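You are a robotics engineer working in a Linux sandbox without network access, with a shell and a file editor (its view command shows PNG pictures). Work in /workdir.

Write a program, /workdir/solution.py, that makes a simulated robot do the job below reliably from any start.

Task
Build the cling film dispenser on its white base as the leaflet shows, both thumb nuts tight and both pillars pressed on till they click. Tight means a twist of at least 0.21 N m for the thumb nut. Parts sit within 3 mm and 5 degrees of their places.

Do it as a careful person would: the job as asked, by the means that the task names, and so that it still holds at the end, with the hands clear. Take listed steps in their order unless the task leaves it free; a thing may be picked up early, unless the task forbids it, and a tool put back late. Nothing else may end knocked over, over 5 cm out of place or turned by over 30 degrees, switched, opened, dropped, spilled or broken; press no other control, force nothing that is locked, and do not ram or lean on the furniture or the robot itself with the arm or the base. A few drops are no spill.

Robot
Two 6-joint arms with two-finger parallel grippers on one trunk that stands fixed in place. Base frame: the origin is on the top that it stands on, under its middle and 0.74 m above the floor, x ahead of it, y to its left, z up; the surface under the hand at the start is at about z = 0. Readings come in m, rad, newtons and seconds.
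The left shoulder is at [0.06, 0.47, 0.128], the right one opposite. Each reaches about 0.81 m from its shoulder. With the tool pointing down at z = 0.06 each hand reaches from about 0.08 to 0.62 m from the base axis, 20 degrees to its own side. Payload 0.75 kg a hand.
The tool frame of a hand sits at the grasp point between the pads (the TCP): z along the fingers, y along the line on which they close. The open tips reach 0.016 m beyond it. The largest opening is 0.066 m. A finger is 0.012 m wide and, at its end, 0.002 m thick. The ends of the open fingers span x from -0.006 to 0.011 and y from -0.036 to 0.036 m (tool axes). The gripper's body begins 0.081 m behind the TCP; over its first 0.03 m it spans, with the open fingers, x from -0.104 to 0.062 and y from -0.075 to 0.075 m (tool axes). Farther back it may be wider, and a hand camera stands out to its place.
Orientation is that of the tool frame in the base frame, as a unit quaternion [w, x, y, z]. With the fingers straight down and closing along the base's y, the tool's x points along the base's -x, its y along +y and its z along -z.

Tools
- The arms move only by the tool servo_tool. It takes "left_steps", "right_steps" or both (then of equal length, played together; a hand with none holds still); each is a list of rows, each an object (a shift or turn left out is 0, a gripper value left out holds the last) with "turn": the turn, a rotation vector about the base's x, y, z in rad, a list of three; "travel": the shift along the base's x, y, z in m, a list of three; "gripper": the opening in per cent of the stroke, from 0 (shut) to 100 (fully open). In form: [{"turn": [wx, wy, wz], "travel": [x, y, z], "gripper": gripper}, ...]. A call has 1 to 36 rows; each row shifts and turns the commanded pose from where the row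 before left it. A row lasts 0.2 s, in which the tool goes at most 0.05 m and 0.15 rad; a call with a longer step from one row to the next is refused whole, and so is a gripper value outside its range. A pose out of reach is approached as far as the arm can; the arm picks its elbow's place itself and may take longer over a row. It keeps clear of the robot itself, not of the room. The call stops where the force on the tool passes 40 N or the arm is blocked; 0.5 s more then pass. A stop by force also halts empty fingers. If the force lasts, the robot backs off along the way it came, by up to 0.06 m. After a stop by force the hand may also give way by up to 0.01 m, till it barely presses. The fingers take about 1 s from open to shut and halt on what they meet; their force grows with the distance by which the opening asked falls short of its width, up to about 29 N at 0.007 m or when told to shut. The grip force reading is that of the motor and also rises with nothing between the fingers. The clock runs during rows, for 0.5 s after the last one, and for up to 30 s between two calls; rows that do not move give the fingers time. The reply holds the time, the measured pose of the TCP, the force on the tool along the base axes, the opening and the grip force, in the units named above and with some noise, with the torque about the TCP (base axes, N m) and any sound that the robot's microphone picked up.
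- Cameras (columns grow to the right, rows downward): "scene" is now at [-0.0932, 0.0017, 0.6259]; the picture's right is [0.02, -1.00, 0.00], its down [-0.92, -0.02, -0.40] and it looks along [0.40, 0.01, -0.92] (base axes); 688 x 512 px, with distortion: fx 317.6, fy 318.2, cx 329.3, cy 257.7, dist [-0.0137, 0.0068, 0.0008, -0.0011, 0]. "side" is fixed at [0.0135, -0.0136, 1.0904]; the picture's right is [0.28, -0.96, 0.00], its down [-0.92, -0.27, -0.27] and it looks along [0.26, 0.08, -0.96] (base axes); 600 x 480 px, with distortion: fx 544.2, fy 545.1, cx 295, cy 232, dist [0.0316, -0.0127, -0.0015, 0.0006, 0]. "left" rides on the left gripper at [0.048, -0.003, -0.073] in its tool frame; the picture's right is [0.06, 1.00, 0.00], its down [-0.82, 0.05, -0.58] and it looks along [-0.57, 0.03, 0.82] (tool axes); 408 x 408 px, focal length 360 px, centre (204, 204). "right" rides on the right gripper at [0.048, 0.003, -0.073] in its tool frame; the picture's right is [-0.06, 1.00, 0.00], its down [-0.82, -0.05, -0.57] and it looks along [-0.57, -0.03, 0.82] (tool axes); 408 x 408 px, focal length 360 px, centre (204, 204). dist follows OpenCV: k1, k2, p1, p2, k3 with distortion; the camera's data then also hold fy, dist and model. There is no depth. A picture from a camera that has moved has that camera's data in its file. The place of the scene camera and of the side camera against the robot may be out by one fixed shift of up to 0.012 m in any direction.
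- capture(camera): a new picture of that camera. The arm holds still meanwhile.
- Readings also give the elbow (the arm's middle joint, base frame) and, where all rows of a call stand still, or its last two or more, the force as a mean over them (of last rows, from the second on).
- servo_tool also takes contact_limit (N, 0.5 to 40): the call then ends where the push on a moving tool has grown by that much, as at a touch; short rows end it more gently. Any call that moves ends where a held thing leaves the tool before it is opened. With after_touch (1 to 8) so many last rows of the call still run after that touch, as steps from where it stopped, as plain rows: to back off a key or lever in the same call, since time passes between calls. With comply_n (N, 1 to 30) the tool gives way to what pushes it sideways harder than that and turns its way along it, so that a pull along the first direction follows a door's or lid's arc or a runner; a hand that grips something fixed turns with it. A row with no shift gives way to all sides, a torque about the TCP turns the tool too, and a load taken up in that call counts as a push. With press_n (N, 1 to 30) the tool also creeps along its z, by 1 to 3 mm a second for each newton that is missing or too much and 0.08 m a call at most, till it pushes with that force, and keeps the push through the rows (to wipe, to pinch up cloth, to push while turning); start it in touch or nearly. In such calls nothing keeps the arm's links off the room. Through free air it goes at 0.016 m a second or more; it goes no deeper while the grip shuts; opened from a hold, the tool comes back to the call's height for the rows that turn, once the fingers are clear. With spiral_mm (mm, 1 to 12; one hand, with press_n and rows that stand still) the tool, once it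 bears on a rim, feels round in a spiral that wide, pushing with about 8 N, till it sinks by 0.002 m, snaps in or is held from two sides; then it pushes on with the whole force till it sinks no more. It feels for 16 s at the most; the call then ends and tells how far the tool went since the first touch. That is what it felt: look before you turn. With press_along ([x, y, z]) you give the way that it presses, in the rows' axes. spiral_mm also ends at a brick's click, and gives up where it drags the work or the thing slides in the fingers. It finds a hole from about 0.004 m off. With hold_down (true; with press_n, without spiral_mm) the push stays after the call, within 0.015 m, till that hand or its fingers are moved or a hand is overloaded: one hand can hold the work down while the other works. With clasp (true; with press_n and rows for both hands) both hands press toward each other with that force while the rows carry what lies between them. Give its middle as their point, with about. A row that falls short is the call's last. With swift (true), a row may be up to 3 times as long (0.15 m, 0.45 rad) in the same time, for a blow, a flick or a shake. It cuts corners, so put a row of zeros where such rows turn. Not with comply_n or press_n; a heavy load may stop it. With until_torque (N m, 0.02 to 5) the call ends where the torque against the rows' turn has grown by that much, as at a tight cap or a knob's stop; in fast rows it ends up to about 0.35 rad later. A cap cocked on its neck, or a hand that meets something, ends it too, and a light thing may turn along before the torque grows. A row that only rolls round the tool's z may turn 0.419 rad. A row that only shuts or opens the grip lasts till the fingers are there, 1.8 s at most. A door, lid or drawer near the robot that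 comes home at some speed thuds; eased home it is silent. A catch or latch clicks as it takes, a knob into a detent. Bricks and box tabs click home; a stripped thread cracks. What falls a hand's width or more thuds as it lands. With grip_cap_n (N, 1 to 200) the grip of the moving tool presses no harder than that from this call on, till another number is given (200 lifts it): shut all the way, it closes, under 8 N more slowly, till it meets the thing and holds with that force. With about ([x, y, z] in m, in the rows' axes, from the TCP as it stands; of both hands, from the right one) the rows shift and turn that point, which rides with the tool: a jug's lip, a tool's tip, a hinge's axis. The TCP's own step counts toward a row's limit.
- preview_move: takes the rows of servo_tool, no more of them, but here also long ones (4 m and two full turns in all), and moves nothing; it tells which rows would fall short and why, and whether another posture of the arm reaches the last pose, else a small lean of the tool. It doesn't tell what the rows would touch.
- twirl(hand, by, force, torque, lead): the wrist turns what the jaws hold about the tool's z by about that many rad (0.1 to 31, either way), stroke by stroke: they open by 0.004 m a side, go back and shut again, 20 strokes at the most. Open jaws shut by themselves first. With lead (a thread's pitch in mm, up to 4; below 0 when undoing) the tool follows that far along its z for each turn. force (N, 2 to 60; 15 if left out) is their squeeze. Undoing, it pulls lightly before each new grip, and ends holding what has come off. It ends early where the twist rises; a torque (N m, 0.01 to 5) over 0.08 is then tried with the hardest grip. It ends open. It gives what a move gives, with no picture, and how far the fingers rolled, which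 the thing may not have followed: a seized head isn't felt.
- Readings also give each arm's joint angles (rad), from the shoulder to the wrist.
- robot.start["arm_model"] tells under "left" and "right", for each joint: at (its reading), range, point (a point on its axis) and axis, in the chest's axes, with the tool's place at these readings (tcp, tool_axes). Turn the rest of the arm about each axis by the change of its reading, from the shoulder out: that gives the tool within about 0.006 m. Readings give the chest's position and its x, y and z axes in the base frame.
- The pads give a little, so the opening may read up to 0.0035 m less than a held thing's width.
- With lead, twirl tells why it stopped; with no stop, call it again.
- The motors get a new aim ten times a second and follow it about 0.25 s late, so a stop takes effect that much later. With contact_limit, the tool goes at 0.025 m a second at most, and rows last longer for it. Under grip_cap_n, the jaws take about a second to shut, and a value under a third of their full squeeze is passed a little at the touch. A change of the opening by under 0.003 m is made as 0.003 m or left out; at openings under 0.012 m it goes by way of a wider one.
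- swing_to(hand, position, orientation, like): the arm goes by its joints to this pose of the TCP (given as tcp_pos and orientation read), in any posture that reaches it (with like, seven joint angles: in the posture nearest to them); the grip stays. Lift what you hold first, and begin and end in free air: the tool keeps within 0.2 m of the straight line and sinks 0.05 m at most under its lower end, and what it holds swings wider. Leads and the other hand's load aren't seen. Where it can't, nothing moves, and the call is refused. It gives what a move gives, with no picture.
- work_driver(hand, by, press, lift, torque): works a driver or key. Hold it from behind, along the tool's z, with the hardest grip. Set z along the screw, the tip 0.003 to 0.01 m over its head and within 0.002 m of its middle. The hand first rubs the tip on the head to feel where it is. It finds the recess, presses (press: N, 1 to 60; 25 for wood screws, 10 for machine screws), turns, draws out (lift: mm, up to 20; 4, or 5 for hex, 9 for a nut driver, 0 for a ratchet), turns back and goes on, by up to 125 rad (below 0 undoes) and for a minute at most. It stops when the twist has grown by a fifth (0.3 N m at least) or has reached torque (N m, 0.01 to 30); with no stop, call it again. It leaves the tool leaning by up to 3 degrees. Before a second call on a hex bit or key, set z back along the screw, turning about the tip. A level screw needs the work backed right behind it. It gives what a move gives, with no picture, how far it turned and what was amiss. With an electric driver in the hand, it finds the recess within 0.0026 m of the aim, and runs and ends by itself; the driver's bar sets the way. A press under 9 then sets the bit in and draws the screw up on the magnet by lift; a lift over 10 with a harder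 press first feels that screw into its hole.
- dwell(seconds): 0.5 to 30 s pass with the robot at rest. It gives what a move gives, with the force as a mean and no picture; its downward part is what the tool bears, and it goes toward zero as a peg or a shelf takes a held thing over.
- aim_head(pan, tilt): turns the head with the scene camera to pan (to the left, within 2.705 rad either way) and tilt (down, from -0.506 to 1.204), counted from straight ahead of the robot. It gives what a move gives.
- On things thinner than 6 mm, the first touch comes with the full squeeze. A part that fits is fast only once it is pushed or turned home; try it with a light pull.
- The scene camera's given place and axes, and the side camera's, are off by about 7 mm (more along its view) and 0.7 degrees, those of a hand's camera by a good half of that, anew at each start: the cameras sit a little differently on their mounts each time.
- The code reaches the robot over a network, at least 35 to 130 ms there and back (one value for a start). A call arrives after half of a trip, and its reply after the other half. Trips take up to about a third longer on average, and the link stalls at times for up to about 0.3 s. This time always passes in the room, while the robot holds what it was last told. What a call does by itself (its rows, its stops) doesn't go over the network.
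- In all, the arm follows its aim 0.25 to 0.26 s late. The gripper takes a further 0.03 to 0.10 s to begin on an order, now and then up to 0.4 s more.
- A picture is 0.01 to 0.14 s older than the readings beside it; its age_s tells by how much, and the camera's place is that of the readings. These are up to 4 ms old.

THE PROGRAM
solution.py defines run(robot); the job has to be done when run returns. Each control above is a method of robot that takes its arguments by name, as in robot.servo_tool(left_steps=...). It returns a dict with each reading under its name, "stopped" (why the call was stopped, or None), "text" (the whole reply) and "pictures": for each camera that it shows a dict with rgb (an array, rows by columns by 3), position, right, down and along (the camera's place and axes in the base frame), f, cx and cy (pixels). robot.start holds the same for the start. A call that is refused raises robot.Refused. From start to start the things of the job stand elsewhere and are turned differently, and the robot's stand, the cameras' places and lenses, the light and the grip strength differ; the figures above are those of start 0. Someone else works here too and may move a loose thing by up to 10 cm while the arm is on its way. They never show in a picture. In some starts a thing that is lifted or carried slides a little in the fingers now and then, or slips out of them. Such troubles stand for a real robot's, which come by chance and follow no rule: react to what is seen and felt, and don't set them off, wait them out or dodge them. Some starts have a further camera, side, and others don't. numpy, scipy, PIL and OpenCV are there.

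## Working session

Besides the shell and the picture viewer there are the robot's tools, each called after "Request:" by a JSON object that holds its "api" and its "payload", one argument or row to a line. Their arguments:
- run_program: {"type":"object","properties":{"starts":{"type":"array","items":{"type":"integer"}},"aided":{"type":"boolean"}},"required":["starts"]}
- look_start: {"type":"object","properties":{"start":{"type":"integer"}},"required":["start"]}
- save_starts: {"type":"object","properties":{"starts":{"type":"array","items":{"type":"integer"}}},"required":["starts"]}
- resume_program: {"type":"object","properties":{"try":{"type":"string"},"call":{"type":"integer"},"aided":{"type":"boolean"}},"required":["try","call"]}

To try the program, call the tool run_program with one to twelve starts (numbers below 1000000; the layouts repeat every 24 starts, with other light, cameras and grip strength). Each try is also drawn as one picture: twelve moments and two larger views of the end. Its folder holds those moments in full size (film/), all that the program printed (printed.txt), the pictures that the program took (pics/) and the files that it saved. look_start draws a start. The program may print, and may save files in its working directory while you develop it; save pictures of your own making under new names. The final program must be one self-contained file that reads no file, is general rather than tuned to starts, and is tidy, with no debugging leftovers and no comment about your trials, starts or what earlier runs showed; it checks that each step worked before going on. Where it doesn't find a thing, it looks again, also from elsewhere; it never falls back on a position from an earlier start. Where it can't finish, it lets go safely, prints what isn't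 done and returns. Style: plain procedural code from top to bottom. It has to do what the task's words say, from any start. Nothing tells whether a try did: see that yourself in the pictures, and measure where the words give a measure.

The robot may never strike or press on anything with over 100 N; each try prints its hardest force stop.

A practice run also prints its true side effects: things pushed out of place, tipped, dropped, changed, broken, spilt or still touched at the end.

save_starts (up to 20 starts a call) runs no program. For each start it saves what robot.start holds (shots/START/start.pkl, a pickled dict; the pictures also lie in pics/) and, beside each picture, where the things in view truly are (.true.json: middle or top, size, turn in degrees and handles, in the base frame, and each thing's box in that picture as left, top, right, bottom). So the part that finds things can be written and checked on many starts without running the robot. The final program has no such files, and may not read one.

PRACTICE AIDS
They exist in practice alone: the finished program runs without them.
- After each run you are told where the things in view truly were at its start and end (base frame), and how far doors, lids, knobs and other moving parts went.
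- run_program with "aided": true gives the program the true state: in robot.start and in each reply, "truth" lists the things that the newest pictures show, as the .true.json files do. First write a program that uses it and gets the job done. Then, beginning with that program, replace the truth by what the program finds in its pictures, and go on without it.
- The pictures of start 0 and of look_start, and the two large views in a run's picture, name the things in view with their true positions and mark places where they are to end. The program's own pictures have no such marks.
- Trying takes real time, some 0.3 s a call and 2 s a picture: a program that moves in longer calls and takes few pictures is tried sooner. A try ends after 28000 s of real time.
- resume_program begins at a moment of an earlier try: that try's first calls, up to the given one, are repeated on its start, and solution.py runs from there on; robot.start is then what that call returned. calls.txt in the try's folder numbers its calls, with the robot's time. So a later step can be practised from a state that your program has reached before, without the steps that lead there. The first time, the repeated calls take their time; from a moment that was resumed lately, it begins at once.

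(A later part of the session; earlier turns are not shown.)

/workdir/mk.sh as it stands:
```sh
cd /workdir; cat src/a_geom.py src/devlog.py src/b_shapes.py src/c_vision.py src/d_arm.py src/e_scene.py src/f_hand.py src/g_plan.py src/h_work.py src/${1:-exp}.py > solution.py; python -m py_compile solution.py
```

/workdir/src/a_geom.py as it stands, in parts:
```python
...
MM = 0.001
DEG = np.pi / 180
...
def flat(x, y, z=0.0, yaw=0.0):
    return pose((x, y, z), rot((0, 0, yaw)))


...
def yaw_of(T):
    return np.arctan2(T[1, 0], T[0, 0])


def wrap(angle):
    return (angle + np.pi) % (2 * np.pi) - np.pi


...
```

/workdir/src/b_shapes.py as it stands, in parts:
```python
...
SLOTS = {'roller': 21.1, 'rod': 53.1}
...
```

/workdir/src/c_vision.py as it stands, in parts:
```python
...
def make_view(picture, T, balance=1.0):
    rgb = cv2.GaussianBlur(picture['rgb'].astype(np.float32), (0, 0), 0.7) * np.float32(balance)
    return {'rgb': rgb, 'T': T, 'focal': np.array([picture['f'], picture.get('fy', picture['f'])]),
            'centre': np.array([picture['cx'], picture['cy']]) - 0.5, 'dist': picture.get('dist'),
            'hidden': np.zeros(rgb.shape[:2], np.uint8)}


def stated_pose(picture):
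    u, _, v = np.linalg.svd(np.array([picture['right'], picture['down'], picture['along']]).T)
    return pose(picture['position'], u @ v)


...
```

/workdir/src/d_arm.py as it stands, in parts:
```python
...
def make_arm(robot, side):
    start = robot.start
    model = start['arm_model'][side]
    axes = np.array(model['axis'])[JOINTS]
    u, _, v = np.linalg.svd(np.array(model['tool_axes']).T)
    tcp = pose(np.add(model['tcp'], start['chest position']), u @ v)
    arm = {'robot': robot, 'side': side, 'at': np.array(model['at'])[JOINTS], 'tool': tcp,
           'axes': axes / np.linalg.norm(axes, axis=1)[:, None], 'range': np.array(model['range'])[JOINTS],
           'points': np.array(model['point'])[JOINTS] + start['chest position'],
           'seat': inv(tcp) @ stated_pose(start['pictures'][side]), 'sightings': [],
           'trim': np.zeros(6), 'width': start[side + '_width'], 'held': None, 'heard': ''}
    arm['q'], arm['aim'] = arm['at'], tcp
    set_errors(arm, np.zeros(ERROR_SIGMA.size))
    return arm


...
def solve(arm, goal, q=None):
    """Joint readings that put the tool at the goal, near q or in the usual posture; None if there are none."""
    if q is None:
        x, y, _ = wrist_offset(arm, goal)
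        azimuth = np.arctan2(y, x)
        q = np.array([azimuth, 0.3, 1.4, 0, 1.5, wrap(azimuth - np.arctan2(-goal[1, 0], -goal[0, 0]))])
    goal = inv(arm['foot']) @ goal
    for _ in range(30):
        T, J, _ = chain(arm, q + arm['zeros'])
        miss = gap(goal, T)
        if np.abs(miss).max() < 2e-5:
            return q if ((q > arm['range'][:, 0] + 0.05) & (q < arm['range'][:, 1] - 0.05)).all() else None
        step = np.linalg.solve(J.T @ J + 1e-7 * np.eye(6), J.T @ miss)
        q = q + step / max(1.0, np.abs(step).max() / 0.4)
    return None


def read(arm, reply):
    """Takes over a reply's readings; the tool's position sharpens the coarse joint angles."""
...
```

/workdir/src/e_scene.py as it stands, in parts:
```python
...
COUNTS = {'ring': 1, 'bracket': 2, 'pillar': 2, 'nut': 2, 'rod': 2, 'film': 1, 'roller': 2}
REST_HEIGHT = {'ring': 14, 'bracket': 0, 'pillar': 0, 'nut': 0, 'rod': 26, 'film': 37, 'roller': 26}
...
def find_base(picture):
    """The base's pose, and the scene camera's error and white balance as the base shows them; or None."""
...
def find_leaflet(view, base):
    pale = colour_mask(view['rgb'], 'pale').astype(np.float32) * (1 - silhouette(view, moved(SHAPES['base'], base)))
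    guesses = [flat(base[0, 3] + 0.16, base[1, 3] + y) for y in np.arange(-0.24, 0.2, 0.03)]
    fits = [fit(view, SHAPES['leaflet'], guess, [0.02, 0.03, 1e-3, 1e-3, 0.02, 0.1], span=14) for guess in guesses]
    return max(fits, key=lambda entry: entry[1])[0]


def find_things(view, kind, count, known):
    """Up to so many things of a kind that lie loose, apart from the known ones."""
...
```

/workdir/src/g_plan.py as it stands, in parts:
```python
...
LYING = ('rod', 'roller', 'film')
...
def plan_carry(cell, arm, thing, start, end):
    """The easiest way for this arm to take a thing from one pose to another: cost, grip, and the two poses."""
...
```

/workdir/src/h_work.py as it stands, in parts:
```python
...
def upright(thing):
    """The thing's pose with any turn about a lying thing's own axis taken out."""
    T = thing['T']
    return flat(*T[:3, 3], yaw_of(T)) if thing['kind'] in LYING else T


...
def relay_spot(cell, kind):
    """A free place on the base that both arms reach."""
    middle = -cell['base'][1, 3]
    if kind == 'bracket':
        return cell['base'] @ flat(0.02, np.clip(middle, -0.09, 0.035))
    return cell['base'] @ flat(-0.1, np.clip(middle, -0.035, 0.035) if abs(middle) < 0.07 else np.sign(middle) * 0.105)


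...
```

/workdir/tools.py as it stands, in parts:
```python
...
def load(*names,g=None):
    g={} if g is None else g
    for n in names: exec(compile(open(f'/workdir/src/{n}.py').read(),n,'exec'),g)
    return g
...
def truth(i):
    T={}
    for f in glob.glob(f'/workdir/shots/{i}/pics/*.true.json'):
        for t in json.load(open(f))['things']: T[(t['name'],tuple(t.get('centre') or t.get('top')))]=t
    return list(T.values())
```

```bash
cd /workdir && cat src/h_work.py src/exp.py; cat tools.py show.py
```

```text
# ---------------------------------------------------------------- taking and putting

def upright(thing):
    """The thing's pose with any turn about a lying thing's own axis taken out."""
    T = thing['T']
    return flat(*T[:3, 3], yaw_of(T)) if thing['kind'] in LYING else T


def survey(cell, kinds):
    """Looks over the table, from other head angles too if need be, and notes where the loose things lie."""
    robot = cell['robot']
    for kind in kinds:
        cell['things'] = [thing for thing in cell['things'] if thing['kind'] != kind or thing.get('built')]
    for glance in ((0, 0), (0.35, 0), (-0.35, 0), (0, -0.2)):
        missing = {kind: COUNTS[kind] - sum(thing['kind'] == kind for thing in cell['things']) for kind in kinds}
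        if not any(missing.values()):
            break
        if glance != cell['glance']:
            robot.aim_head(pan=cell['head'][0] + glance[0], tilt=cell['head'][1] + glance[1])
            cell['glance'] = glance
        picture = robot.capture(camera='scene')['pictures']['scene']
        view = make_view(picture, stated_pose(picture) @ cell['scene_error'], cell['balance'])
        for kind, count in missing.items():
            cell['things'] += find_things(view, kind, count, cell['things'])
    print('survey', [(t['kind'], (t['T'][:2, 3] * 1000).round().tolist(), round(yaw_of(t['T']) / DEG)) for t in cell['things'] if t['kind'] in kinds and not t.get('built')])  # DEV


def holding(arm):
    return arm['held'] is not None and -5.5 < arm['width'] / MM - THICKNESS[arm['held']['kind']] < 3


def let_go(arm, spare=3):
    """Slackens the arm, opens the fingers a little and draws them straight up."""
    thing, here = arm['held'], tool(arm)
    play(arm, [aim_for(arm, arm['q'], 0)] * 2)
    set_fingers(arm, open_for(thing['kind'], spare))
    thing['T'], arm['held'] = here @ arm['grasp'], None
    return rise(arm, 0.04)


def rise(arm, height):
    """Goes straight up that far, or as far as the arm reaches."""
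    for share in (1, 0.8, 0.6, 0.4):
        goal = raised(tool(arm), share * height)
        if norm(wrist_offset(arm, goal)) < 0.598:
            return move(arm, goal, 0.05)
    return False


def take(cell, arm, thing, grip):
    """Finds the thing under the hand, grips it and lifts it; false if it isn't held then."""
    kind = thing['kind']
    for doubt in (8 * MM, 3 * MM, 3 * MM):
        before = thing['T']
        above = raised(before @ grip, 0.05)
        above[:2, 3] -= wrist_offset(arm, above)[:2] * max(0.0, 1 - 0.59 / norm(wrist_offset(arm, above))) * 1.2
        if not travel(arm, above, FULL_OPENING) or not locate(cell, arm, thing, doubt):
            return False
        if norm(gap(thing['T'] @ grip, before @ grip)[:3]) < 4 * MM:
            break
    goal = thing['T'] @ grip
    top = max(piece['points'][:, 2].max() for piece in solids([thing]))
    move(arm, raised(goal, min(0.035, top + 0.021 - goal[2, 3])), opening=open_for(kind, 7))
    settle(arm, raised(goal, tool(arm)[2, 3] - goal[2, 3]), 1.2 * MM, 5 * MM, 1.2 * DEG, tries=4)
    if not move(arm, goal, 0.035, learn=0.3) or not settle(arm, goal, 0.8 * MM, 1.5 * MM, 1.0 * DEG):
        rise(arm, 0.04)
        return False
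    set_fingers(arm, 0)
    arm['held'], arm['grasp'] = thing, inv(tool(arm)) @ thing['T']
    arm['grasp'][1, 3] -= (arm['grasp'] @ grip)[1, 3]
    print('  gripped', kind, 'w %.1f' % (arm['width'] * 1000), gap(tool(arm), goal)[:3] * 1000)  # DEV
    if holding(arm) and rise(arm, 0.045) and holding(arm):
        measure_held(cell, arm, hand_view(arm))  # DEV
        return True
    let_go(arm, 7)
    return False


def lower(arm, goal, entry):
    """Feeds the held thing down in short stages; gives how far above its seat it came to rest."""
    height = entry + 4 * MM
    while height > -3 * MM:
        height = max(height - 9 * MM, -3 * MM)
        moved_on = move(arm, raised(goal, height), 0.016, learn=0)
        above = tool(arm)[2, 3] - goal[2, 3]
        print('   lower %.1f' % (height * 1000), gap(tool(arm), goal)[:3] * 1000, gap(tool(arm), goal)[3:] / DEG)  # DEV
        if not moved_on or above > height + 4.5 * MM:
            break
    return above


def put(cell, arm, seat, entry, slack=2 * MM):
    """Lines the held thing up over its seat and lowers it; true once it has come down to within the slack."""
    thing = arm['held']
    for attempt in range(6):
        hover = raised(seat @ inv(arm['grasp']), entry + 10 * MM)
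        if not travel(arm, hover) or not holding(arm):
            return False
        view = hand_view(arm)
        measure_held(cell, arm, view)
        thing['T'] = tool(arm) @ arm['grasp']
        sight_base(cell, arm, view, solids(other for other in cell['things'] if other['kind'] != 'base'))
        offset = 1.1 * MM * (attempt > 1) * np.array([np.cos(attempt * np.pi / 2), np.sin(attempt * np.pi / 2), 0])
        goal = pose(offset) @ seat @ inv(arm['grasp'])
        settle(arm, raised(goal, entry + 4 * MM), height=2 * MM, point=arm['grasp'][:3, 3])
        if lower(arm, goal, entry) < slack:
            return True
        move(arm, raised(goal, entry + 10 * MM), 0.03)
    return False


def carry(cell, arm, thing, plan, entry, slack=2 * MM):
    _, grip, thing['T'], seat = plan
    print('carry', arm['side'], thing['kind'], 'cost %.1f' % plan[0], 'lean', (grip[:3, 2] / DEG)[0].round(), 'q', solve(arm, thing['T'] @ grip), solve(arm, seat @ grip))  # DEV
    return take(cell, arm, thing, grip) and put(cell, arm, seat, entry, slack)


def relay_spot(cell, kind):
    """A free place on the base that both arms reach."""
    middle = -cell['base'][1, 3]
    if kind == 'bracket':
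        return cell['base'] @ flat(0.02, np.clip(middle, -0.09, 0.035))
    return cell['base'] @ flat(-0.1, np.clip(middle, -0.035, 0.035) if abs(middle) < 0.07 else np.sign(middle) * 0.105)


def bring(cell, kind, seat):
    """Brings a loose thing of this kind into its seat, by way of the relay spot if no one arm can; gives the arm."""
    survey(cell, [kind])
    loose = [thing for thing in cell['things'] if thing['kind'] == kind and not thing.get('built')]
    arms = list(cell['arms'].values())
    slack = {'nut': 17 * MM, 'pillar': 9 * MM}.get(kind, 2 * MM)
    direct = [(plan_carry(cell, arm, thing, upright(thing), seat), arm, thing) for arm in arms for thing in loose]
    plan, arm, thing = min(direct, key=lambda entry: entry[0][0])
    if plan[0] > 12:
        spot = relay_spot(cell, kind)
        first = [(plan_carry(cell, one, part, upright(part), spot), one, part) for one in arms for part in loose]
        plan, arm, thing = min(first, key=lambda entry: entry[0][0])
        if not carry(cell, arm, thing, plan, 0.0):
            return None
        let_go(arm, 5)
        park(arm)
        plan, arm = min([(plan_carry(cell, one, thing, thing['T'], seat), one) for one in arms], key=lambda entry: entry[0][0])
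    return arm if carry(cell, arm, thing, plan, ENTRY[kind] * MM, slack) else None

def run(robot):
    robot = Spy(robot)
    np.set_printoptions(linewidth=200, suppress=True, precision=2)
    cell = {'robot': robot, 'arms': {s: make_arm(robot, s) for s in ('left', 'right')}, 'glance': (0, 0), 'head': robot.start['head pan, tilt']}
    try:
        for arm in cell['arms'].values():
            swing(arm, pointing((0.3, arm['points'][1][1], 0.25)))
        picture = robot.capture(camera='scene')['pictures']['scene']
        B, cell['scene_error'], cell['balance'] = find_base(picture)
        cell['base'] = B
        view = make_view(picture, stated_pose(picture) @ cell['scene_error'], cell['balance'])
        cell['things'] = [{'kind': 'robot', 'T': np.eye(4)}, {'kind': 'base', 'T': B}, {'kind': 'leaflet', 'T': find_leaflet(view, B)}]
        survey(cell, list(COUNTS))
        for arm in cell['arms'].values():
            learn_arm(cell, arm)
        seats = [('bracket', flat(0.0565, 0.093)), ('bracket', flat(0.0565, -0.093, 0, np.pi)), ('nut', flat(0.0565, -0.138, 0.006)),
                 ('pillar', flat(-0.0671, 0.068)), ('pillar', flat(-0.0671, -0.068)), ('ring', flat(-0.0671, 0, 0.045, np.pi / 2))]
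        seats += [(k, flat(0.0565 + s * SLOTS[k] * MM, 0, 0.067, np.pi / 2)) for k in ('roller', 'rod') for s in (1, -1)] + [('film', flat(0.0565, 0, 0.1033, np.pi / 2))]
        for kind, seat in seats:
            print('==', kind, len(CALLS), time.process_time())
            arm = bring(cell, kind, B @ seat)
            if arm is None: print('FAILED'); break
            thing = arm['held']; side = arm['side']
            if kind == 'nut':
                P = (B @ seat)[:3, 3] + (0, 0, 0.0275)
                obstacles = solids([t for t in cell['things'] if t['kind'] == 'bracket'])
                print([(y, round(1000 * clearance(apply(pointing(P, y * DEG), hand_points(0.035)), obstacles), 1)) for y in range(30, 151, 10)])
                mid = pointing(P, yaw_of(B) + np.pi / 2)
                q0 = solve(arm, mid, arm['q'])
                def roll(a, b, step=0.13, **o):
                    n = int(abs(b - a) / step) + 1
                    return play(arm, [aim_for(arm, np.r_[hold[:5], x], np.eye(6)[5] * np.sign(b - a)) for x in np.linspace(a, b, n + 1)[1:]], **o)
                hold = arm['q']
                set_fingers(arm, 0.035); move(arm, mid); settle(arm, mid); hold = arm['q']
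                lo, hi = q0[5] - 0.55, q0[5] + 0.55
                for i in range(45):
                    roll(arm['q'][5], lo)
                    if i % 4 == 0:
                        locate(cell, arm, thing, 2 * MM); print('  nut at', gap(thing['T'], B @ seat)[:3] * 1000)
                    set_fingers(arm, 0); m0 = CALLS[-1][2][side + '_moment']
                    ok = roll(lo, hi, until_torque=0.12)
                    print(i, ok, gap(tool(arm), mid)[:3] * 1000, '%.3f' % (hi - arm['q'][5]), m0, CALLS[-1][2][side + '_moment'], arm['width'])
                    if not ok:
                        x = arm['q'][5]
                        for j in range(24):
                            if x > hi:
                                set_fingers(arm, 0.035); roll(arm['q'][5], lo); set_fingers(arm, 0); x = lo
                            roll(x, x + 0.04); x += 0.04
                            print('    ', j, '%.3f lag %.4f' % (x, x - arm['q'][5]), CALLS[-1][2][side + '_moment'], arm['width'])
                        break
                    set_fingers(arm, 0.035)
            if kind == 'pillar':
                arm['heard'] = ''
                for d in range(4, 37, 4):
                    play(arm, [raised(arm['aim'], -0.002), raised(arm['aim'], -0.004)])
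                    print(d, gap(tool(arm) @ arm['grasp'], B @ seat)[:3] * 1000, CALLS[-1][2][arm['side'] + '_wrist_force'])
                    if 'snap' in arm['heard']: break
            let_go(arm); thing['built'] = True; thing['T'] = B @ seat
            rise(arm, 0.03); set_fingers(arm, FULL_OPENING); locate(cell, arm, thing, 2 * MM)
            park(arm)
    except Exception:
        print(traceback.format_exc())
    dump(cell)
    print('\n' * 25)
import sys,pickle,cv2,numpy as np; sys.path.insert(0,'/workdir/src')
from PIL import Image
def caps(run):
    L=pickle.load(open(f'/workdir/runs/{run}/log.pkl','rb')); out=[]; last=L[0][2]
    for name,kw,r,x in L[1:]:
        if name=='capture': out.append(dict(cam=kw['camera'],pic=r['pictures'][kw['camera']],tag=x['tag'],r=last,truth=r.get('truth'),cmd=x['cmd']))
        elif 'left_tcp_pos' in r: last=r
    return L,out
def sheet(ims,path,cols=4,scale=1,labels=None):
    h,w=ims[0].shape[:2]; h=int(h*scale); w=int(w*scale)
    W=np.zeros((h*((len(ims)+cols-1)//cols),w*cols,3),np.uint8)
    for j,im in enumerate(ims):
        im=cv2.resize(np.ascontiguousarray(im),(w,h),interpolation=cv2.INTER_CUBIC if scale>=1 else cv2.INTER_AREA)
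        cv2.putText(im,str(j if labels is None else labels[j]),(4,16),0,.55,(255,255,0),1)
        W[h*(j//cols):h*(j//cols+1),w*(j%cols):w*(j%cols+1)]=im
    Image.fromarray(W).save(path)
def load(*names,g=None):
    g={} if g is None else g
    for n in names: exec(compile(open(f'/workdir/src/{n}.py').read(),n,'exec'),g)
    return g
def draw(V,view,scale=2,crop=None,last=None):
    im=cv2.resize(np.clip(view['rgb'],0,255).astype(np.uint8),None,fx=scale,fy=scale,interpolation=cv2.INTER_CUBIC)
    cs,_=cv2.findContours(cv2.resize(view['hidden'],None,fx=scale,fy=scale,interpolation=0),cv2.RETR_LIST,cv2.CHAIN_APPROX_NONE)
    cv2.drawContours(im,cs,-1,(255,0,255),1)
    for L in (last or ([view['last']] if 'last' in view else [])):
        points, normals, colours, edges, clear, miss, T=L
        px=V['project'](view,V['apply'](T,points))
        for p,c,m in zip(px,clear,miss):
            col=(0,255,255) if (c>.3 and abs(m)<1.3) else (255,0,0)
            cv2.circle(im,tuple(int(round(v*8)) for v in ((p+.5)*scale-.5)),8,col,-1,cv2.LINE_AA,3)
    return im
def darkmask(rgb):
    m=(cv2.GaussianBlur(rgb,(0,0),1).max(-1)<62).astype(np.uint8)
    return m
import json,glob
def truth(i):
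    T={}
    for f in glob.glob(f'/workdir/shots/{i}/pics/*.true.json'):
        for t in json.load(open(f))['things']: T[(t['name'],tuple(t.get('centre') or t.get('top')))]=t
    return list(T.values())
from tools import *
V=load('a_geom','c_vision')
C,L,I,cell=pickle.load(open(glob.glob(f'runs/{sys.argv[1]}*/log.pkl')[0],'rb'))
sel=[x for x in I if any(a in x[1] for a in sys.argv[2].split(','))]
a,b=(map(int,sys.argv[3].split(':')) if len(sys.argv)>3 else (0,12))
sel=sel[a:b]; print(len(sel))
sheet([cv2.resize(draw(V,x[2],1),(408,408)) for x in sel],'v/a.png',cols=4,scale=float(sys.argv[4]) if len(sys.argv)>4 else .85,labels=[f'{x[0]} {x[1]}' for x in sel])
```

View /workdir/start0/pics/000_scene.png

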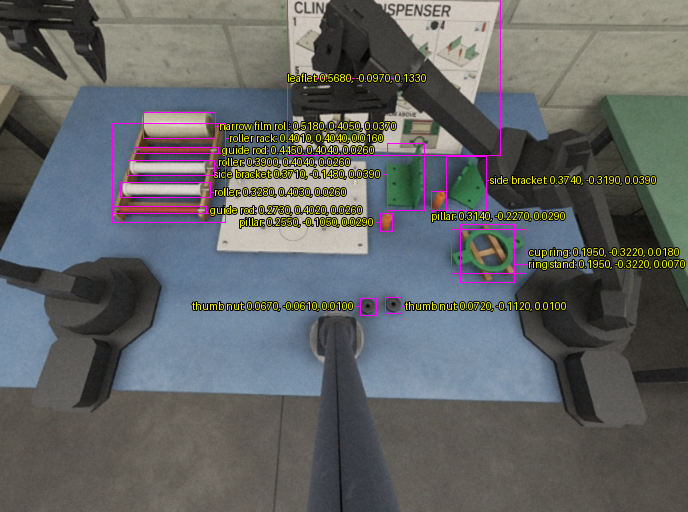

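```bash
cd /workdir && python - <<'E'
from tools import *
import collections
for i in range(24):
    T=truth(i); c=collections.Counter(t['name'] for t in T)
    if i<2: print(c)
    print(i,[ (t['name'][:8],np.round(np.array(t.get('centre') or t.get('top'))*1000).astype(int).tolist()[:2], t.get('turn_deg') or t.get('turn')) for t in T if t['name'] in('roller rack','cup ring') or 'film' in t['name'] or 'base' in t['name']])
s=pickle.load(open('shots/0/start.pkl','rb'))
print(s['arm_model'])
print(truth(0)[0])
E
cat runs/011_start1/printed.txt | grep -v '^$' | tail -80
```

```text
Counter({'side bracket': 2, 'roller': 2, 'guide rod': 2, 'thumb nut': 2, 'pillar': 2, 'cup ring': 1, 'narrow film roll': 1, 'roller rack': 1, 'leaflet': 1, 'ring stand': 1})
0 [('cup ring', [195, -322], None), ('narrow f', [518, 405], None), ('roller r', [401, 404], None)]
Counter({'side bracket': 2, 'roller': 2, 'guide rod': 2, 'thumb nut': 2, 'pillar': 2, 'cup ring': 1, 'narrow film roll': 1, 'roller rack': 1, 'leaflet': 1, 'ring stand': 1})
1 [('cup ring', [241, -492], None), ('narrow f', [343, 259], None), ('roller r', [226, 252], None)]
2 [('cup ring', [263, -381], None), ('narrow f', [559, 337], None), ('roller r', [447, 370], None)]
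3 [('cup ring', [222, -374], None), ('narrow f', [559, 351], None), ('roller r', [443, 357], None)]
4 [('cup ring', [303, -388], None), ('narrow f', [435, 367], None), ('roller r', [322, 396], None)]
5 [('cup ring', [276, -378], None), ('narrow f', [533, 409], None), ('roller r', [419, 384], None)]
6 [('cup ring', [268, -485], None), ('narrow f', [373, 301], None), ('roller r', [259, 278], None)]
7 [('cup ring', [92, -230], None), ('narrow f', [471, 338], None), ('roller r', [371, 398], None)]
8 [('cup ring', [280, -402], None), ('narrow f', [483, 324], None), ('roller r', [372, 359], None)]
9 [('cup ring', [240, -374], None), ('narrow f', [468, 441], None), ('roller r', [359, 399], None)]
10 [('cup ring', [169, -309], None), ('narrow f', [526, 447], None), ('roller r', [411, 427], None)]
11 [('cup ring', [258, -388], None), ('narrow f', [528, 406], None), ('roller r', [416, 372], None)]
12 [('cup ring', [244, -447], None), ('narrow f', [425, 357], None), ('roller r', [314, 322], None)]
13 [('cup ring', [229, -366], None), ('narrow f', [480, 331], None), ('roller r', [376, 385], None)]
14 [('cup ring', [301, -397], None), ('narrow f', [554, 331], None), ('roller r', [441, 360], None)]
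15 [('cup ring', [239, -390], None), ('narrow f', [500, 426], None), ('roller r', [386, 402], None)]
16 [('cup ring', [250, -507], None), ('narrow f', [396, 316], None), ('roller r', [284, 285], None)]
17 [('cup ring', [246, -471], None), ('narrow f', [377, 301], None), ('roller r', [263, 279], None)]
18 [('cup ring', [293, -504], None), ('narrow f', [432, 325], None), ('roller r', [317, 308], None)]
19 [('cup ring', [293, -407], None), ('narrow f', [498, 415], None), ('roller r', [382, 409], None)]
20 [('cup ring', [203, -339], None), ('narrow f', [522, 378], None), ('roller r', [405, 386], None)]
21 [('cup ring', [246, -404], None), ('narrow f', [553, 333], None), ('roller r', [440, 359], None)]
22 [('cup ring', [205, -337], None), ('narrow f', [554, 443], None), ('roller r', [438, 446], None)]
23 [('cup ring', [245, -405], None), ('narrow f', [467, 353], None), ('roller r', [354, 381], None)]
{'left': {'at': [0.09826, -0.07994, 0.0, 1.4961, -0.00227, 1.74027, 0.09652], 'range': [[-3.05433, 3.05433], [-1.81514, 1.22173], [0.0, 0.0], [0.03491, 3.10669], [-3.05433, 3.05433], [-1.8326, 2.19911], [-3.05433, 3.05433]], 'point': [[0.06, 0.47, -0.048], [0.06, 0.47, 0.0], [0.06, 0.47, 0.0], [0.0952, 0.4665, 0.3038], [0.2919, 0.4472, 0.3346], [0.3902, 0.4375, 0.35], [0.3887, 0.4379, 0.2453]], 'axis': [[0.0, 0.0, -1.0], [0.0981, 0.9952, 0.0], [0.0, 0.0, 0.0], [0.0981, 0.9952, 0.0], [-0.9833, 0.0969, -0.154], [0.0977, 0.9952, 0.0023], [0.0145, -0.0037, 0.9999]], 'slides': [False, False, False, False, False, False, False], 'tcp': [0.3874, 0.4382, 0.1503], 'tool_axes': [[-0.9999, 0.0005, 0.0137], [0.0005, 1.0, 0.0037], [-0.0137, 0.0037, -0.9999]]}, 'right': {'at': [1.11858, 0.76096, 0.0, 0.4187, 0.00175, 1.97659, 1.11317], 'range': [[-3.05433, 3.05433], [-1.81514, 1.22173], [0.0, 0.0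], [0.03491, 3.10669], [-3.05433, 3.05433], [-1.8326, 2.19911], [-3.05433, 3.05433]], 'point': [[0.06, -0.47, -0.048], [0.06, -0.47, 0.0], [0.06, -0.47, 0.0], [0.1692, -0.2451, 0.1762], [0.25, -0.0788, 0.2525], [0.2904, 0.0044, 0.2906], [0.2896, 0.0031, 0.1858]], 'axis': [[0.0, 0.0, 1.0], [-0.8995, 0.4369, 0.0], [0.0, 0.0, 0.0], [-0.8995, 0.4369, 0.0], [0.4039, 0.8316, 0.3812], [-0.8998, 0.4363, 0.0017], [-0.0079, -0.0125, -0.9999]], 'slides': [False, False, False, False, False, False, False], 'tcp': [0.2889, 0.0019, 0.0909], 'tool_axes': [[-1.0, -0.0054, 0.0072], [-0.0055, 0.9999, -0.0124], [-0.0071, -0.0125, -0.9999]]}}
{'name': 'side bracket', 'centre': [0.371, -0.148, 0.039], 'size': [0.066, 0.132, 0.078], 'yaw': 87.0, 'tilt': 0, 'foot_top_z': [0.0, 0.078]}
  locate pillar 1.00 [ 1.12  0.34 -0.11] [ 0.08 -0.05 -0.1 ] sd [0.36 0.23 0.72]
  gripped pillar w 18.4 [-0.2  -0.2  -0.06]
  held pillar 0.91 [-0.3  -0.22  1.38] [-0.02  0.61 -0.17] sd [ 0.3   0.25  0.74  6.42  9.37 33.34] w 18.4
  held pillar 0.88 [-0.09 -0.04  0.35] [ 0.04  0.29 -0.12] sd [ 0.3   0.35  0.77 10.45  6.15 33.37] w 18.4
  base right 0.96 [-0.21 -0.55 -1.19] [-0.11  0.08 -0.09]
   lower 8.7 [ 0.36 -0.31  9.45] [ 0.02 -0.04 -0.02]
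   lower -0.3 [0.3  0.68 0.46] [ 0.34 -0.04 -0.04]
   lower -3.0 [ 0.07  0.57 -0.67] [ 0.26 -0.3   0.22]
4 [ 0.33  1.01 -0.56] [-0.8, 0.2, 2.7]
8 [ 0.39  1.23 -0.76] [-0.6, -1.0, 9.8]
12 [ 0.55  1.69 -1.11] [-0.4, -1.0, 15.4]
   >> 341 servo_tool ['heard: snap']
16 [ 0.68  1.96 -1.89] [-1.6, -4.2, 16.5]
  locate pillar 0.95 [ 0.33  0.38 -0.73] [0.12 0.03 0.02] sd [0.33 0.43 0.9 ]
== pillar 349 30.767699152
survey [('pillar', [230.0, -275.0], 0)]
carry right pillar cost 0.0 lean 0.0 q [ 0.83 -0.07  2.35 -0.08  0.88  0.  ] [ 1.11  0.29  1.82 -0.08  1.05  0.03]
  locate pillar 1.00 [ 1.88  0.04 -0.28] [ 0.13 -0.1   0.66] sd [0.3  0.27 0.69]
  gripped pillar w 18.4 [ 0.06 -0.77 -0.03]
  held pillar 0.93 [-0.26 -0.11  1.44] [-0.36  0.79 -0.16] sd [ 0.26  0.27  0.73  7.63  8.   33.12] w 18.4
  held pillar 0.88 [-0.08 -0.05  0.23] [ 0.05  0.08 -0.06] sd [ 0.32  0.36  0.8   9.31  7.63 33.53] w 18.4
  base right 0.89 [0.11 0.09 0.3 ] [ 0.13 -0.04  0.01]
   lower 8.7 [0.12 0.56 7.68] [ 0.03  0.12 -0.06]
   lower -0.3 [ 0.3   0.43 -0.51] [ 0.23 -0.08 -0.04]
   lower -3.0 [ 0.46  0.67 -0.79] [ 0.4  -0.17 -0.04]
4 [ 0.69  1.01 -0.88] [0.9, 0.7, 10.8]
8 [ 0.68  1.74 -0.77] [-3.3, -4.8, 15.1]
   >> 369 servo_tool ['heard: snap']
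12 [ 0.68  1.73 -1.94] [-4.9, -7.1, 18.9]
  locate pillar 0.98 [ 0.01  0.45 -0.88] [ 0.13 -0.05  0.14] sd [0.36 0.4  0.9 ]
== ring 377 32.539709518
survey [('ring', [226.0, -487.0], 67)]
carry right ring cost 0.7 lean 0.0 q [-0.14 -0.17  2.5  -0.07  0.82 -1.35] [ 1.1   0.5   1.39 -0.08  1.26 -0.52]
  locate ring 0.93 [ 1.07  0.13 -0.45] [-0.26  0.21  0.07] sd [0.13 0.23 0.57]
  gripped ring w 10.5 [-0.34 -0.01 -0.22]
  held ring 0.94 [ 3.96 -0.7   0.17] [-0.07 -0.31 -1.11] sd [ 0.22  0.27  0.9   7.06 13.55 10.48] w 10.5
  held ring 0.94 [-1.35 -0.12  1.8 ] [-0.02 -0.62  0.49] sd [ 0.12  0.37  0.94  8.71 12.73 10.22] w 10.5
  base right 0.96 [-0.05  0.46  0.06] [-0.28  0.15 -0.11]
   lower 8.0 [ 0.59  0.83 10.05] [ 0.51 -0.07 -0.15]
   lower -1.0 [1.16 2.49 2.69] [ 0.64 -0.02 -0.18]
   lower -3.0 [1.47 2.84 0.63] [ 0.9  -0.16 -0.3 ]
  locate ring 0.71 [3.1  0.55 0.37] [-0.26  0.15  3.07] sd [0.1  0.32 0.78]
== roller 399 35.974766095
survey [('roller', [204.0, 257.0], 93), ('roller', [142.0, 253.0], 93)]
carry left roller cost 5.0 lean -20.0 q [ 1.25  0.09  2.22 -0.14  1.19 -0.19] [1.   0.73 0.98 0.02 1.06 2.54]
  locate roller 1.00 [2.14 0.85 1.  ] [-0.14  0.06  0.16] sd [0.05 0.45 0.34]
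  gripped roller w 22.8 [-0.45 -0.41 -0.6 ]
  held roller 0.96 [-0.05  0.3   0.08] [-0.05 -0.21  0.06] sd [ 0.13  2.5   0.18  4.82 14.57  0.79] w 22.8
  held roller 0.72 [ 0.   -0.03  0.01] [ 0.    0.07 -0.  ] sd [ 0.05  2.5   0.28  6.25 14.58  1.19] w 22.8
  base left 0.68 [ 0.6  -0.01  0.17] [ 0.02 -0.01 -0.07]
   lower 23.0 [-0.22 -0.93 17.7 ] [ 0.03 -0.02 -0.1 ]
   lower 14.0 [-0.65 -1.08 13.  ] [-0.23  0.13  0.02]
   lower 5.0 [-1.3   0.22  1.16] [0.24 0.34 0.02]
   lower -3.0 [-0.31 -2.14 -0.81] [-0.45 -0.23 -0.3 ]
  locate roller 0.73 [-0.17 -2.17  0.08] [ 0.05 -0.06 -0.03] sd [0.08 0.53 0.59]
== roller 425 40.367964128
survey [('roller', [204.0, 257.0], 93)]
carry left roller cost 4.3 lean -20.0 q [ 1.07  0.15  2.14 -0.21  1.2  -0.34] [ 1.07  0.64  1.15 -0.01  0.99  2.61]
  locate roller 1.00 [1.95 0.55 1.22] [-0.06  0.11  0.22] sd [0.05 0.47 0.34]
  gripped roller w 22.8 [-0.04 -0.37  0.2 ]
  held roller 0.93 [-0.21  0.29  0.44] [-0.05 -0.29  0.06] sd [ 0.13  2.5   0.19  4.89 14.58  0.79] w 22.8
  held roller 0.75 [ 0.03 -0.02 -0.06] [ 0.01  0.09 -0.04] sd [ 0.05  2.5   0.25  5.69 14.57  1.04] w 22.8
  base left 0.00 [0. 0. 0.] [0. 0. 0.]
   lower 23.0 [-0.14  1.57 20.42] [ 0.12  0.34 -0.  ]
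   lower 14.0 [-0.72  0.49 12.61] [0.17 0.52 0.04]
   lower 5.0 [ 0.05 -0.39  2.51] [ 0.08  0.12 -0.02]
   lower -3.0 [-0.16 -1.14 -0.36] [-0.3  -0.04 -0.14]
  locate roller 0.75 [-0.01 -0.72  0.4 ] [ 0.08 -0.04  0.11] sd [0.07 0.54 0.6 ]
== rod 450 43.381606324
survey [('rod', [260.0, 264.0], 93), ('rod', [87.0, 253.0], 93)]
Traceback (most recent call last):
  File "solution.py", line 1071, in run
    arm = bring(cell, kind, B @ seat)
  File "solution.py", line 1044, in bring
    if not carry(cell, arm, thing, plan, 0.0):
           ~~~~~^^^^^^^^^^^^^^^^^^^^^^^^^^^^^
  File "solution.py", line 1020, in carry
    print('carry', arm['side'], thing['kind'], 'cost %.1f' % plan[0], 'lean', (grip[:3, 2] / DEG)[0].round(), 'q', solve(arm, thing['T'] @ grip), solve(arm, seat @ grip))  # DEV
                                                                               ~~~~^^^^^^^
TypeError: 'NoneType' object is not subscriptable
```

```bash
cd /workdir && cat an13.py && python - <<'E'
import re
p='src/d_arm.py'; s=open(p).read()
s=s.replace("""        q = np.array([azimuth, 0.3, 1.4, 0, 1.5, wrap(azimuth - np.arctan2(-goal[1, 0], -goal[0, 0]))])
""","""        roll = wrap(azimuth - np.arctan2(-goal[1, 0], -goal[0, 0]))
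        q = np.array([arm['hand'] * azimuth, 0.3, 1.4, 0, 1.5, arm['hand'] * roll])
""")
s=s.replace("""'trim': np.zeros(6), 'width'""","""'hand': np.sign(axes[0, 2]), 'trim': np.zeros(6), 'width'""")
open(p,'w').write(s)
E
python - <<'E'
import sys; sys.path.insert(0,'/workdir')
from tools import *
for t in truth(1): print(t)
E
```

```text
from tools import *
import time
V=load('a_geom','b_shapes','c_vision','d_arm','e_scene',g={'LOG':[]}); globals().update(V)
np.set_printoptions(linewidth=220,suppress=True,precision=0)
NM={'side bracket':'bracket','cup ring':'ring','thumb nut':'nut','guide rod':'rod','narrow film roll':'film'}
ims=[]
for i in map(int,sys.argv[1:]):
    st=pickle.load(open(f'shots/{i}/start.pkl','rb')); p=st['pictures']['scene']; t0=time.time()
    r=find_base(p)
    if r is None: print(i,'no base'); continue
    B,E,W=r; v=make_view(p,stated_pose(p)@E,W); Lf=find_leaflet(v,B); known=[{'kind':'robot','T':np.eye(4)},{'kind':'base','T':B},{'kind':'leaflet','T':Lf}]; LOG.clear(); o=''
    tr=truth(i); lf=[t for t in tr if t['name']=='leaflet']
    for k,n in COUNTS.items():
        f=find_things(v,k,n,known); known+=f
        for x in f:
            c=apply(x['T'],(0,.03,0) if k=='bracket' else (0,0,0)); d=min([np.hypot(*(c[:2]-t['centre'][:2])) for t in tr if NM.get(t['name'],t['name'])==k]+[.999])
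            o+=' %s %d'%(k[:3],d*1000)
    print(i,B[:2,3]*1000,'leaf',(Lf[:2,3]-lf[0]['centre'][:2])*1000 if lf else '',o,np.array([l[2] for l in LOG])*100,'%.1fs'%(time.time()-t0))
    im=np.clip(v['rgb'],0,255).astype(np.uint8)
    for x in known: cv2.drawContours(im,cv2.findContours(silhouette(v,solids([x])),cv2.RETR_LIST,cv2.CHAIN_APPROX_NONE)[0],-1,(255,0,255),1)
    ims.append(im[:400])
sheet(ims[:6],'v/a.png',cols=2)
{'name': 'side bracket', 'centre': [0.361, -0.277, 0.039], 'size': [0.066, 0.132, 0.078], 'yaw': 85.0, 'tilt': 0, 'foot_top_z': [0.0, 0.078]}
{'name': 'side bracket', 'centre': [0.419, -0.382, 0.039], 'size': [0.066, 0.132, 0.078], 'yaw': -95.0, 'tilt': 0, 'foot_top_z': [0.0, 0.078]}
{'name': 'cup ring', 'centre': [0.241, -0.492, 0.018], 'size': [0.162, 0.101, 0.008], 'yaw': -113.0, 'tilt': 0, 'foot_top_z': [0.014, 0.022]}
{'name': 'roller', 'centre': [0.154, 0.248, 0.026], 'size': [0.208, 0.034, 0.034], 'yaw': -87.0, 'tilt': 11, 'foot_top_z': [0.006, 0.046]}
{'name': 'guide rod', 'centre': [0.099, 0.245, 0.026], 'size': [0.208, 0.013, 0.013], 'yaw': -87.0, 'tilt': 10, 'foot_top_z': [0.018, 0.034]}
{'name': 'roller', 'centre': [0.215, 0.252, 0.026], 'size': [0.208, 0.034, 0.034], 'yaw': -87.0, 'tilt': 11, 'foot_top_z': [0.006, 0.046]}
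{'name': 'guide rod', 'centre': [0.27, 0.255, 0.026], 'size': [0.208, 0.013, 0.013], 'yaw': -87.0, 'tilt': 10, 'foot_top_z': [0.018, 0.034]}
{'name': 'narrow film roll', 'centre': [0.343, 0.259, 0.037], 'size': [0.16, 0.06, 0.06], 'yaw': -87.0, 'tilt': 0, 'foot_top_z': [0.006, 0.067], 'box': [367, 4, 408, 105]}
{'name': 'thumb nut', 'centre': [0.194, -0.267, 0.01], 'size': [0.03, 0.03, 0.019], 'yaw': -99.0, 'tilt': 0, 'foot_top_z': [0.0, 0.019]}
{'name': 'pillar', 'centre': [0.244, -0.28, 0.029], 'size': [0.02, 0.02, 0.058], 'yaw': -93.0, 'tilt': 0, 'foot_top_z': [0.0, 0.058]}
{'name': 'thumb nut', 'centre': [0.127, -0.287, 0.01], 'size': [0.03, 0.03, 0.019], 'yaw': -88.0, 'tilt': 0, 'foot_top_z': [0.0, 0.019]}
{'name': 'pillar', 'centre': [0.245, -0.363, 0.029], 'size': [0.02, 0.02, 0.058], 'yaw': -83.0, 'tilt': 0, 'foot_top_z': [0.0, 0.058]}
{'name': 'roller rack', 'centre': [0.226, 0.252, 0.016], 'size': [0.2, 0.287, 0.032], 'yaw': -87.0, 'tilt': 0, 'foot_top_z': [0.0, 0.032], 'box': [330, 0, 405, 88]}
{'name': 'leaflet', 'centre': [0.573, -0.075, 0.133], 'size': [0.42, 0.193, 0.265], 'yaw': -86.0, 'tilt': 0, 'foot_top_z': [0.0, 0.265], 'box': [0, 183, 292, 408]}
{'name': 'ring stand', 'centre': [0.241, -0.492, 0.007], 'size': [0.064, 0.12, 0.014], 'yaw': -113.0, 'tilt': 0, 'foot_top_z': [0.0, 0.014]}
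```

```bash
cd /workdir && cat > an14.py <<'E'
from tools import *
import time
V=load('a_geom','b_shapes','c_vision','d_arm','e_scene','f_hand','g_plan','h_work',g={'LOG':[]}); globals().update(V)
np.set_printoptions(linewidth=220,suppress=True,precision=2)
NM={'side bracket':'bracket','cup ring':'ring','thumb nut':'nut','guide rod':'rod','narrow film roll':'film'}
class R: pass
def make_cell(i):
    st=pickle.load(open(f'shots/{i}/start.pkl','rb')); p=st['pictures']['scene']
    B,E,W=find_base(p); v=make_view(p,stated_pose(p)@E,W)
    r=R(); r.start=st
    things=[{'kind':'robot','T':np.eye(4)},{'kind':'base','T':B},{'kind':'leaflet','T':find_leaflet(v,B)}]
    seen=[]
    for t in truth(i):
        k=NM.get(t['name'],t['name'])
        if k not in COUNTS: continue
        c=t['centre']; yaw=t['yaw']*DEG
        if k=='bracket': continue
        things.append({'kind':k,'T':flat(c[0],c[1],REST_HEIGHT[k]*MM,yaw)})
    things+=find_things(v,'bracket',2,things)
    return {'base':B,'things':things,'arms':{s:make_arm(r,s) for s in('left','right')}}
seats = [('bracket', flat(0.0565, 0.093)), ('bracket', flat(0.0565, -0.093, 0, np.pi)), ('nut', flat(0.0565, 0.138, 0.006)),('nut', flat(0.0565, -0.138, 0.006)),
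                 ('pillar', flat(-0.0671, 0.068)), ('pillar', flat(-0.0671, -0.068)), ('ring', flat(-0.0671, 0, 0.045, np.pi / 2))]
seats += [(k, flat(0.0565 + s * SLOTS[k] * MM, 0, 0.067, np.pi / 2)) for k in ('roller', 'rod') for s in (1, -1)] + [('film', flat(0.0565, 0, 0.1033, np.pi / 2))]
if __name__=='__main__':
  for i in map(int,sys.argv[1:]):
    cell=make_cell(i); B=cell['base']; arms=list(cell['arms'].values()); o='%d (%d,%d,%d) '%(i,*(B[:2,3]*1000),yaw_of(B)/DEG); t0=time.time()
    for kind,seat in seats:
        seat=B@seat
        loose=[t for t in cell['things'] if t['kind']==kind and not t.get('built')]
        if not loose: o+=kind+' none|'; continue
        plan,arm,thing=min([(plan_carry(cell,a,t,upright(t),seat),a,t) for a in arms for t in loose],key=lambda e:e[0][0])
        o+=kind[:3]+' '
        def d(plan,arm): return '%s%.0f'%(arm['side'][0],plan[0])+('' if plan[1] is None else '/%d'%round(np.arcsin(plan[1][0,2]*np.sign(-plan[1][0,0]))/DEG))
        if plan[0]>12 and kind not in LYING:
            o+='(%s) '%d(plan,arm)
            spot=relay_spot(cell,kind)
            plan,arm,thing=min([(plan_carry(cell,a,t,upright(t),spot),a,t) for a in arms for t in loose],key=lambda e:e[0][0])
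            o+=d(plan,arm)+'>'; thing['T']=plan[3]
            plan,arm=min([(plan_carry(cell,a,thing,thing['T'],seat),a) for a in arms],key=lambda e:e[0][0])
        o+=d(plan,arm)+'|'; thing['T']=seat; thing['built']=True
    print(o,'%.0fs'%(time.time()-t0),flush=True)
E
(python an14.py $(seq 0 11) > /tmp/p1.txt 2>&1 &) ; python an14.py $(seq 12 23) > /tmp/p2.txt 2>&1; sleep 5; cat /tmp/p1.txt /tmp/p2.txt
```

```text
0 (316,89,0) bra (linf) r1/10>l1/10|bra r2/10|nut (linf) r5/0>l5/0|nut (linf) linf>r5/0|pil l4/12|pil r0/0|rin r3/10|rol l0/0|rol l1/0|rod l4/0|rod l3/0|fil l0/0| 6s
1 (298,-45,0) bra r8/28|bra r0/0|nut (linf) r5/0>l5/0|nut r5/0|pil r0/0|pil r0/0|rin r1/0|rol l3/10|rol l2/10|rod l11/-28|rod l3/10|fil l4/-20| 6s
2 (315,43,0) bra (linf) r1/10>l1/10|bra r0/0|nut (linf) r5/0>l5/0|nut r5/0|pil r5/12|pil r0/0|rin r1/0|rol l1/0|rol l1/0|rod l5/10|rod l3/0|fil l1/0| 6s
3 (304,47,0) bra (linf) r1/10>l1/10|bra r0/0|nut l5/0|nut r5/0|pil l4/12|pil r0/0|rin r1/0|rol l1/0|rol l1/0|rod l5/10|rod l2/0|fil l1/0| 6s
4 (314,41,0) bra (linf) r1/10>l1/10|bracket none|nut l5/0|nut r3/0|pil r4/12|pil r0/0|rin r1/0|rol l1/0|rol l1/0|rod l6/10|rod l3/0|fil l1/0| 5s
5 (301,60,0) bra (linf) r1/10>l1/10|bracket none|nut (linf) r5/0>l5/0|nut r3/0|pil (linf) r0/0>l0/0|pil r0/0|rin r2/10|rol l0/0|rol l1/0|rod l4/0|rod l2/0|fil l0/0| 7s
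6 (315,-50,0) bra r8/28|bra r0/0|nut (linf) r5/0>l5/0|nut r5/0|pil r0/0|pil r0/0|rin r1/0|rol l4/20|rol l3/10|rod l14/-28|rod l4/10|fil l5/-20| 7s
7 (306,46,0) bra (linf) r1/10>l1/10|bra r0/0|nut (linf) r5/0>l5/0|nut r5/0|pil l1/12|pil r0/0|rin r1/0|rol l1/0|rol l1/0|rod l5/10|rod l2/0|fil l1/0| 7s
8 (308,48,0) bra (linf) r1/10>l1/10|bra r1/10|nut (linf) r5/0>l5/0|nut r5/0|pil r5/12|pil r0/0|rin r1/0|rol l1/0|rol l1/0|rod l5/10|rod l3/0|fil l1/0| 6s
9 (310,48,0) bra (linf) r1/10>l1/10|bra r4/-20|nut (linf) r5/0>l5/0|nut r5/0|pil l0/0|pil r0/0|rin r1/0|rol l0/0|rol l1/0|rod l5/10|rod l2/0|fil l1/0| 7s
10 (315,96,0) bra (linf) r2/10>l1/10|bra r3/10|nut (linf) r5/0>l5/0|nut r5/0|pil l0/0|pil r0/0|rin r4/10|rol l0/0|rol l1/0|rod l3/0|rod l2/0|fil l0/0| 6s
11 (305,56,0) bra (linf) r1/-10>l1/10|bra r1/0|nut l5/0|nut r5/0|pil (linf) r0/0>l0/0|pil r0/0|rin r2/0|rol l0/0|rol l1/0|rod l4/10|rod l2/0|fil l0/0| 7s
12 (310,-6,0) bra (linf) r1/10>l1/10|bra r0/0|nut (linf) r5/0>l5/0|nut r5/0|pil r1/12|pil r0/0|rin r1/0|rol l1/10|rol l1/10|rod l9/-20|rod l2/0|fil l2/10| 7s
13 (322,56,0) bra (linf) r1/10>l1/10|bra r1/10|nut (linf) r5/0>l5/0|nut r5/0|pil l2/12|pil r0/0|rin r2/10|rol l1/0|rol l1/0|rod l5/10|rod l3/0|fil l1/0| 6s
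14 (308,39,0) bra (linf) r1/10>l1/10|bra r0/0|nut (linf) r5/0>l5/0|nut r5/0|pil r4/12|pil r0/0|rin r1/0|rol l1/0|rol l1/0|rod l5/10|rod l3/0|fil l1/0| 6s
15 (319,52,0) bra (linf) r1/10>l1/10|bra r1/0|nut (linf) r5/0>l5/0|nut r5/0|pil (linf) r0/0>l0/0|pil r0/0|rin r2/0|rol l1/0|rol l1/0|rod l5/10|rod l2/0|fil l1/0| 7s
16 (309,-56,0) bra r7/20|bra r0/0|nut (linf) r5/0>l5/0|nut r5/0|pil r0/0|pil r0/0|rin r1/0|rol l4/20|rol l3/10|rod l14/-28|rod l4/10|fil l6/-20| 7s
17 (305,-47,0) bra r8/28|bra r0/0|nut (linf) r5/0>l5/0|nut r5/0|pil r0/0|pil r0/0|rin r1/0|rol l3/10|rol l2/10|rod l12/-28|rod l4/10|fil l5/-20| 6s
18 (312,-61,0) bra r6/20|bra r0/0|nut (linf) r5/0>l5/0|nut r5/0|pil r0/0|pil r0/0|rin r1/0|rol l4/20|rol l3/10|rod l14/-28|rod l4/10|fil l6/-20| 7s
19 (310,45,0) bra (linf) r1/10>l1/10|bra r0/0|nut (linf) r5/0>l5/0|nut r5/0|pil r5/12|pil r0/0|rin r1/0|rol l1/0|rol l1/0|rod l5/10|rod l2/0|fil l1/0| 6s
20 (307,104,0) bra (linf) r2/10>l1/0|bra r4/20|nut (linf) r5/0>l5/0|nut r5/0|pil l5/12|pil r0/0|rin r5/10|rol l0/0|rol l1/0|rod l3/0|rod l3/0|fil l1/0| 6s
21 (319,49,0) bra (linf) r1/10>l1/10|bra r1/0|nut l5/0|nut r5/0|pil l0/0|pil r0/0|rin r2/0|rol l1/0|rol l1/0|rod l5/10|rod l3/0|fil l1/0| 5s
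22 (306,90,0) bra (linf) r1/10>l1/10|bra r2/10|nut l9/0|nut r5/0|pil l0/0|pil r0/0|rin r3/10|rol l0/0|rol l1/0|rod l3/0|rod l3/0|fil l0/0| 5s
23 (315,47,0) bra (linf) r1/10>l1/10|bra r1/10|nut (linf) r5/0>l5/0|nut r5/0|pil (linf) r0/0>l0/0|pil r0/0|rin r2/0|rol l1/0|rol l1/0|rod l5/10|rod l3/0|fil l1/0| 7s
```

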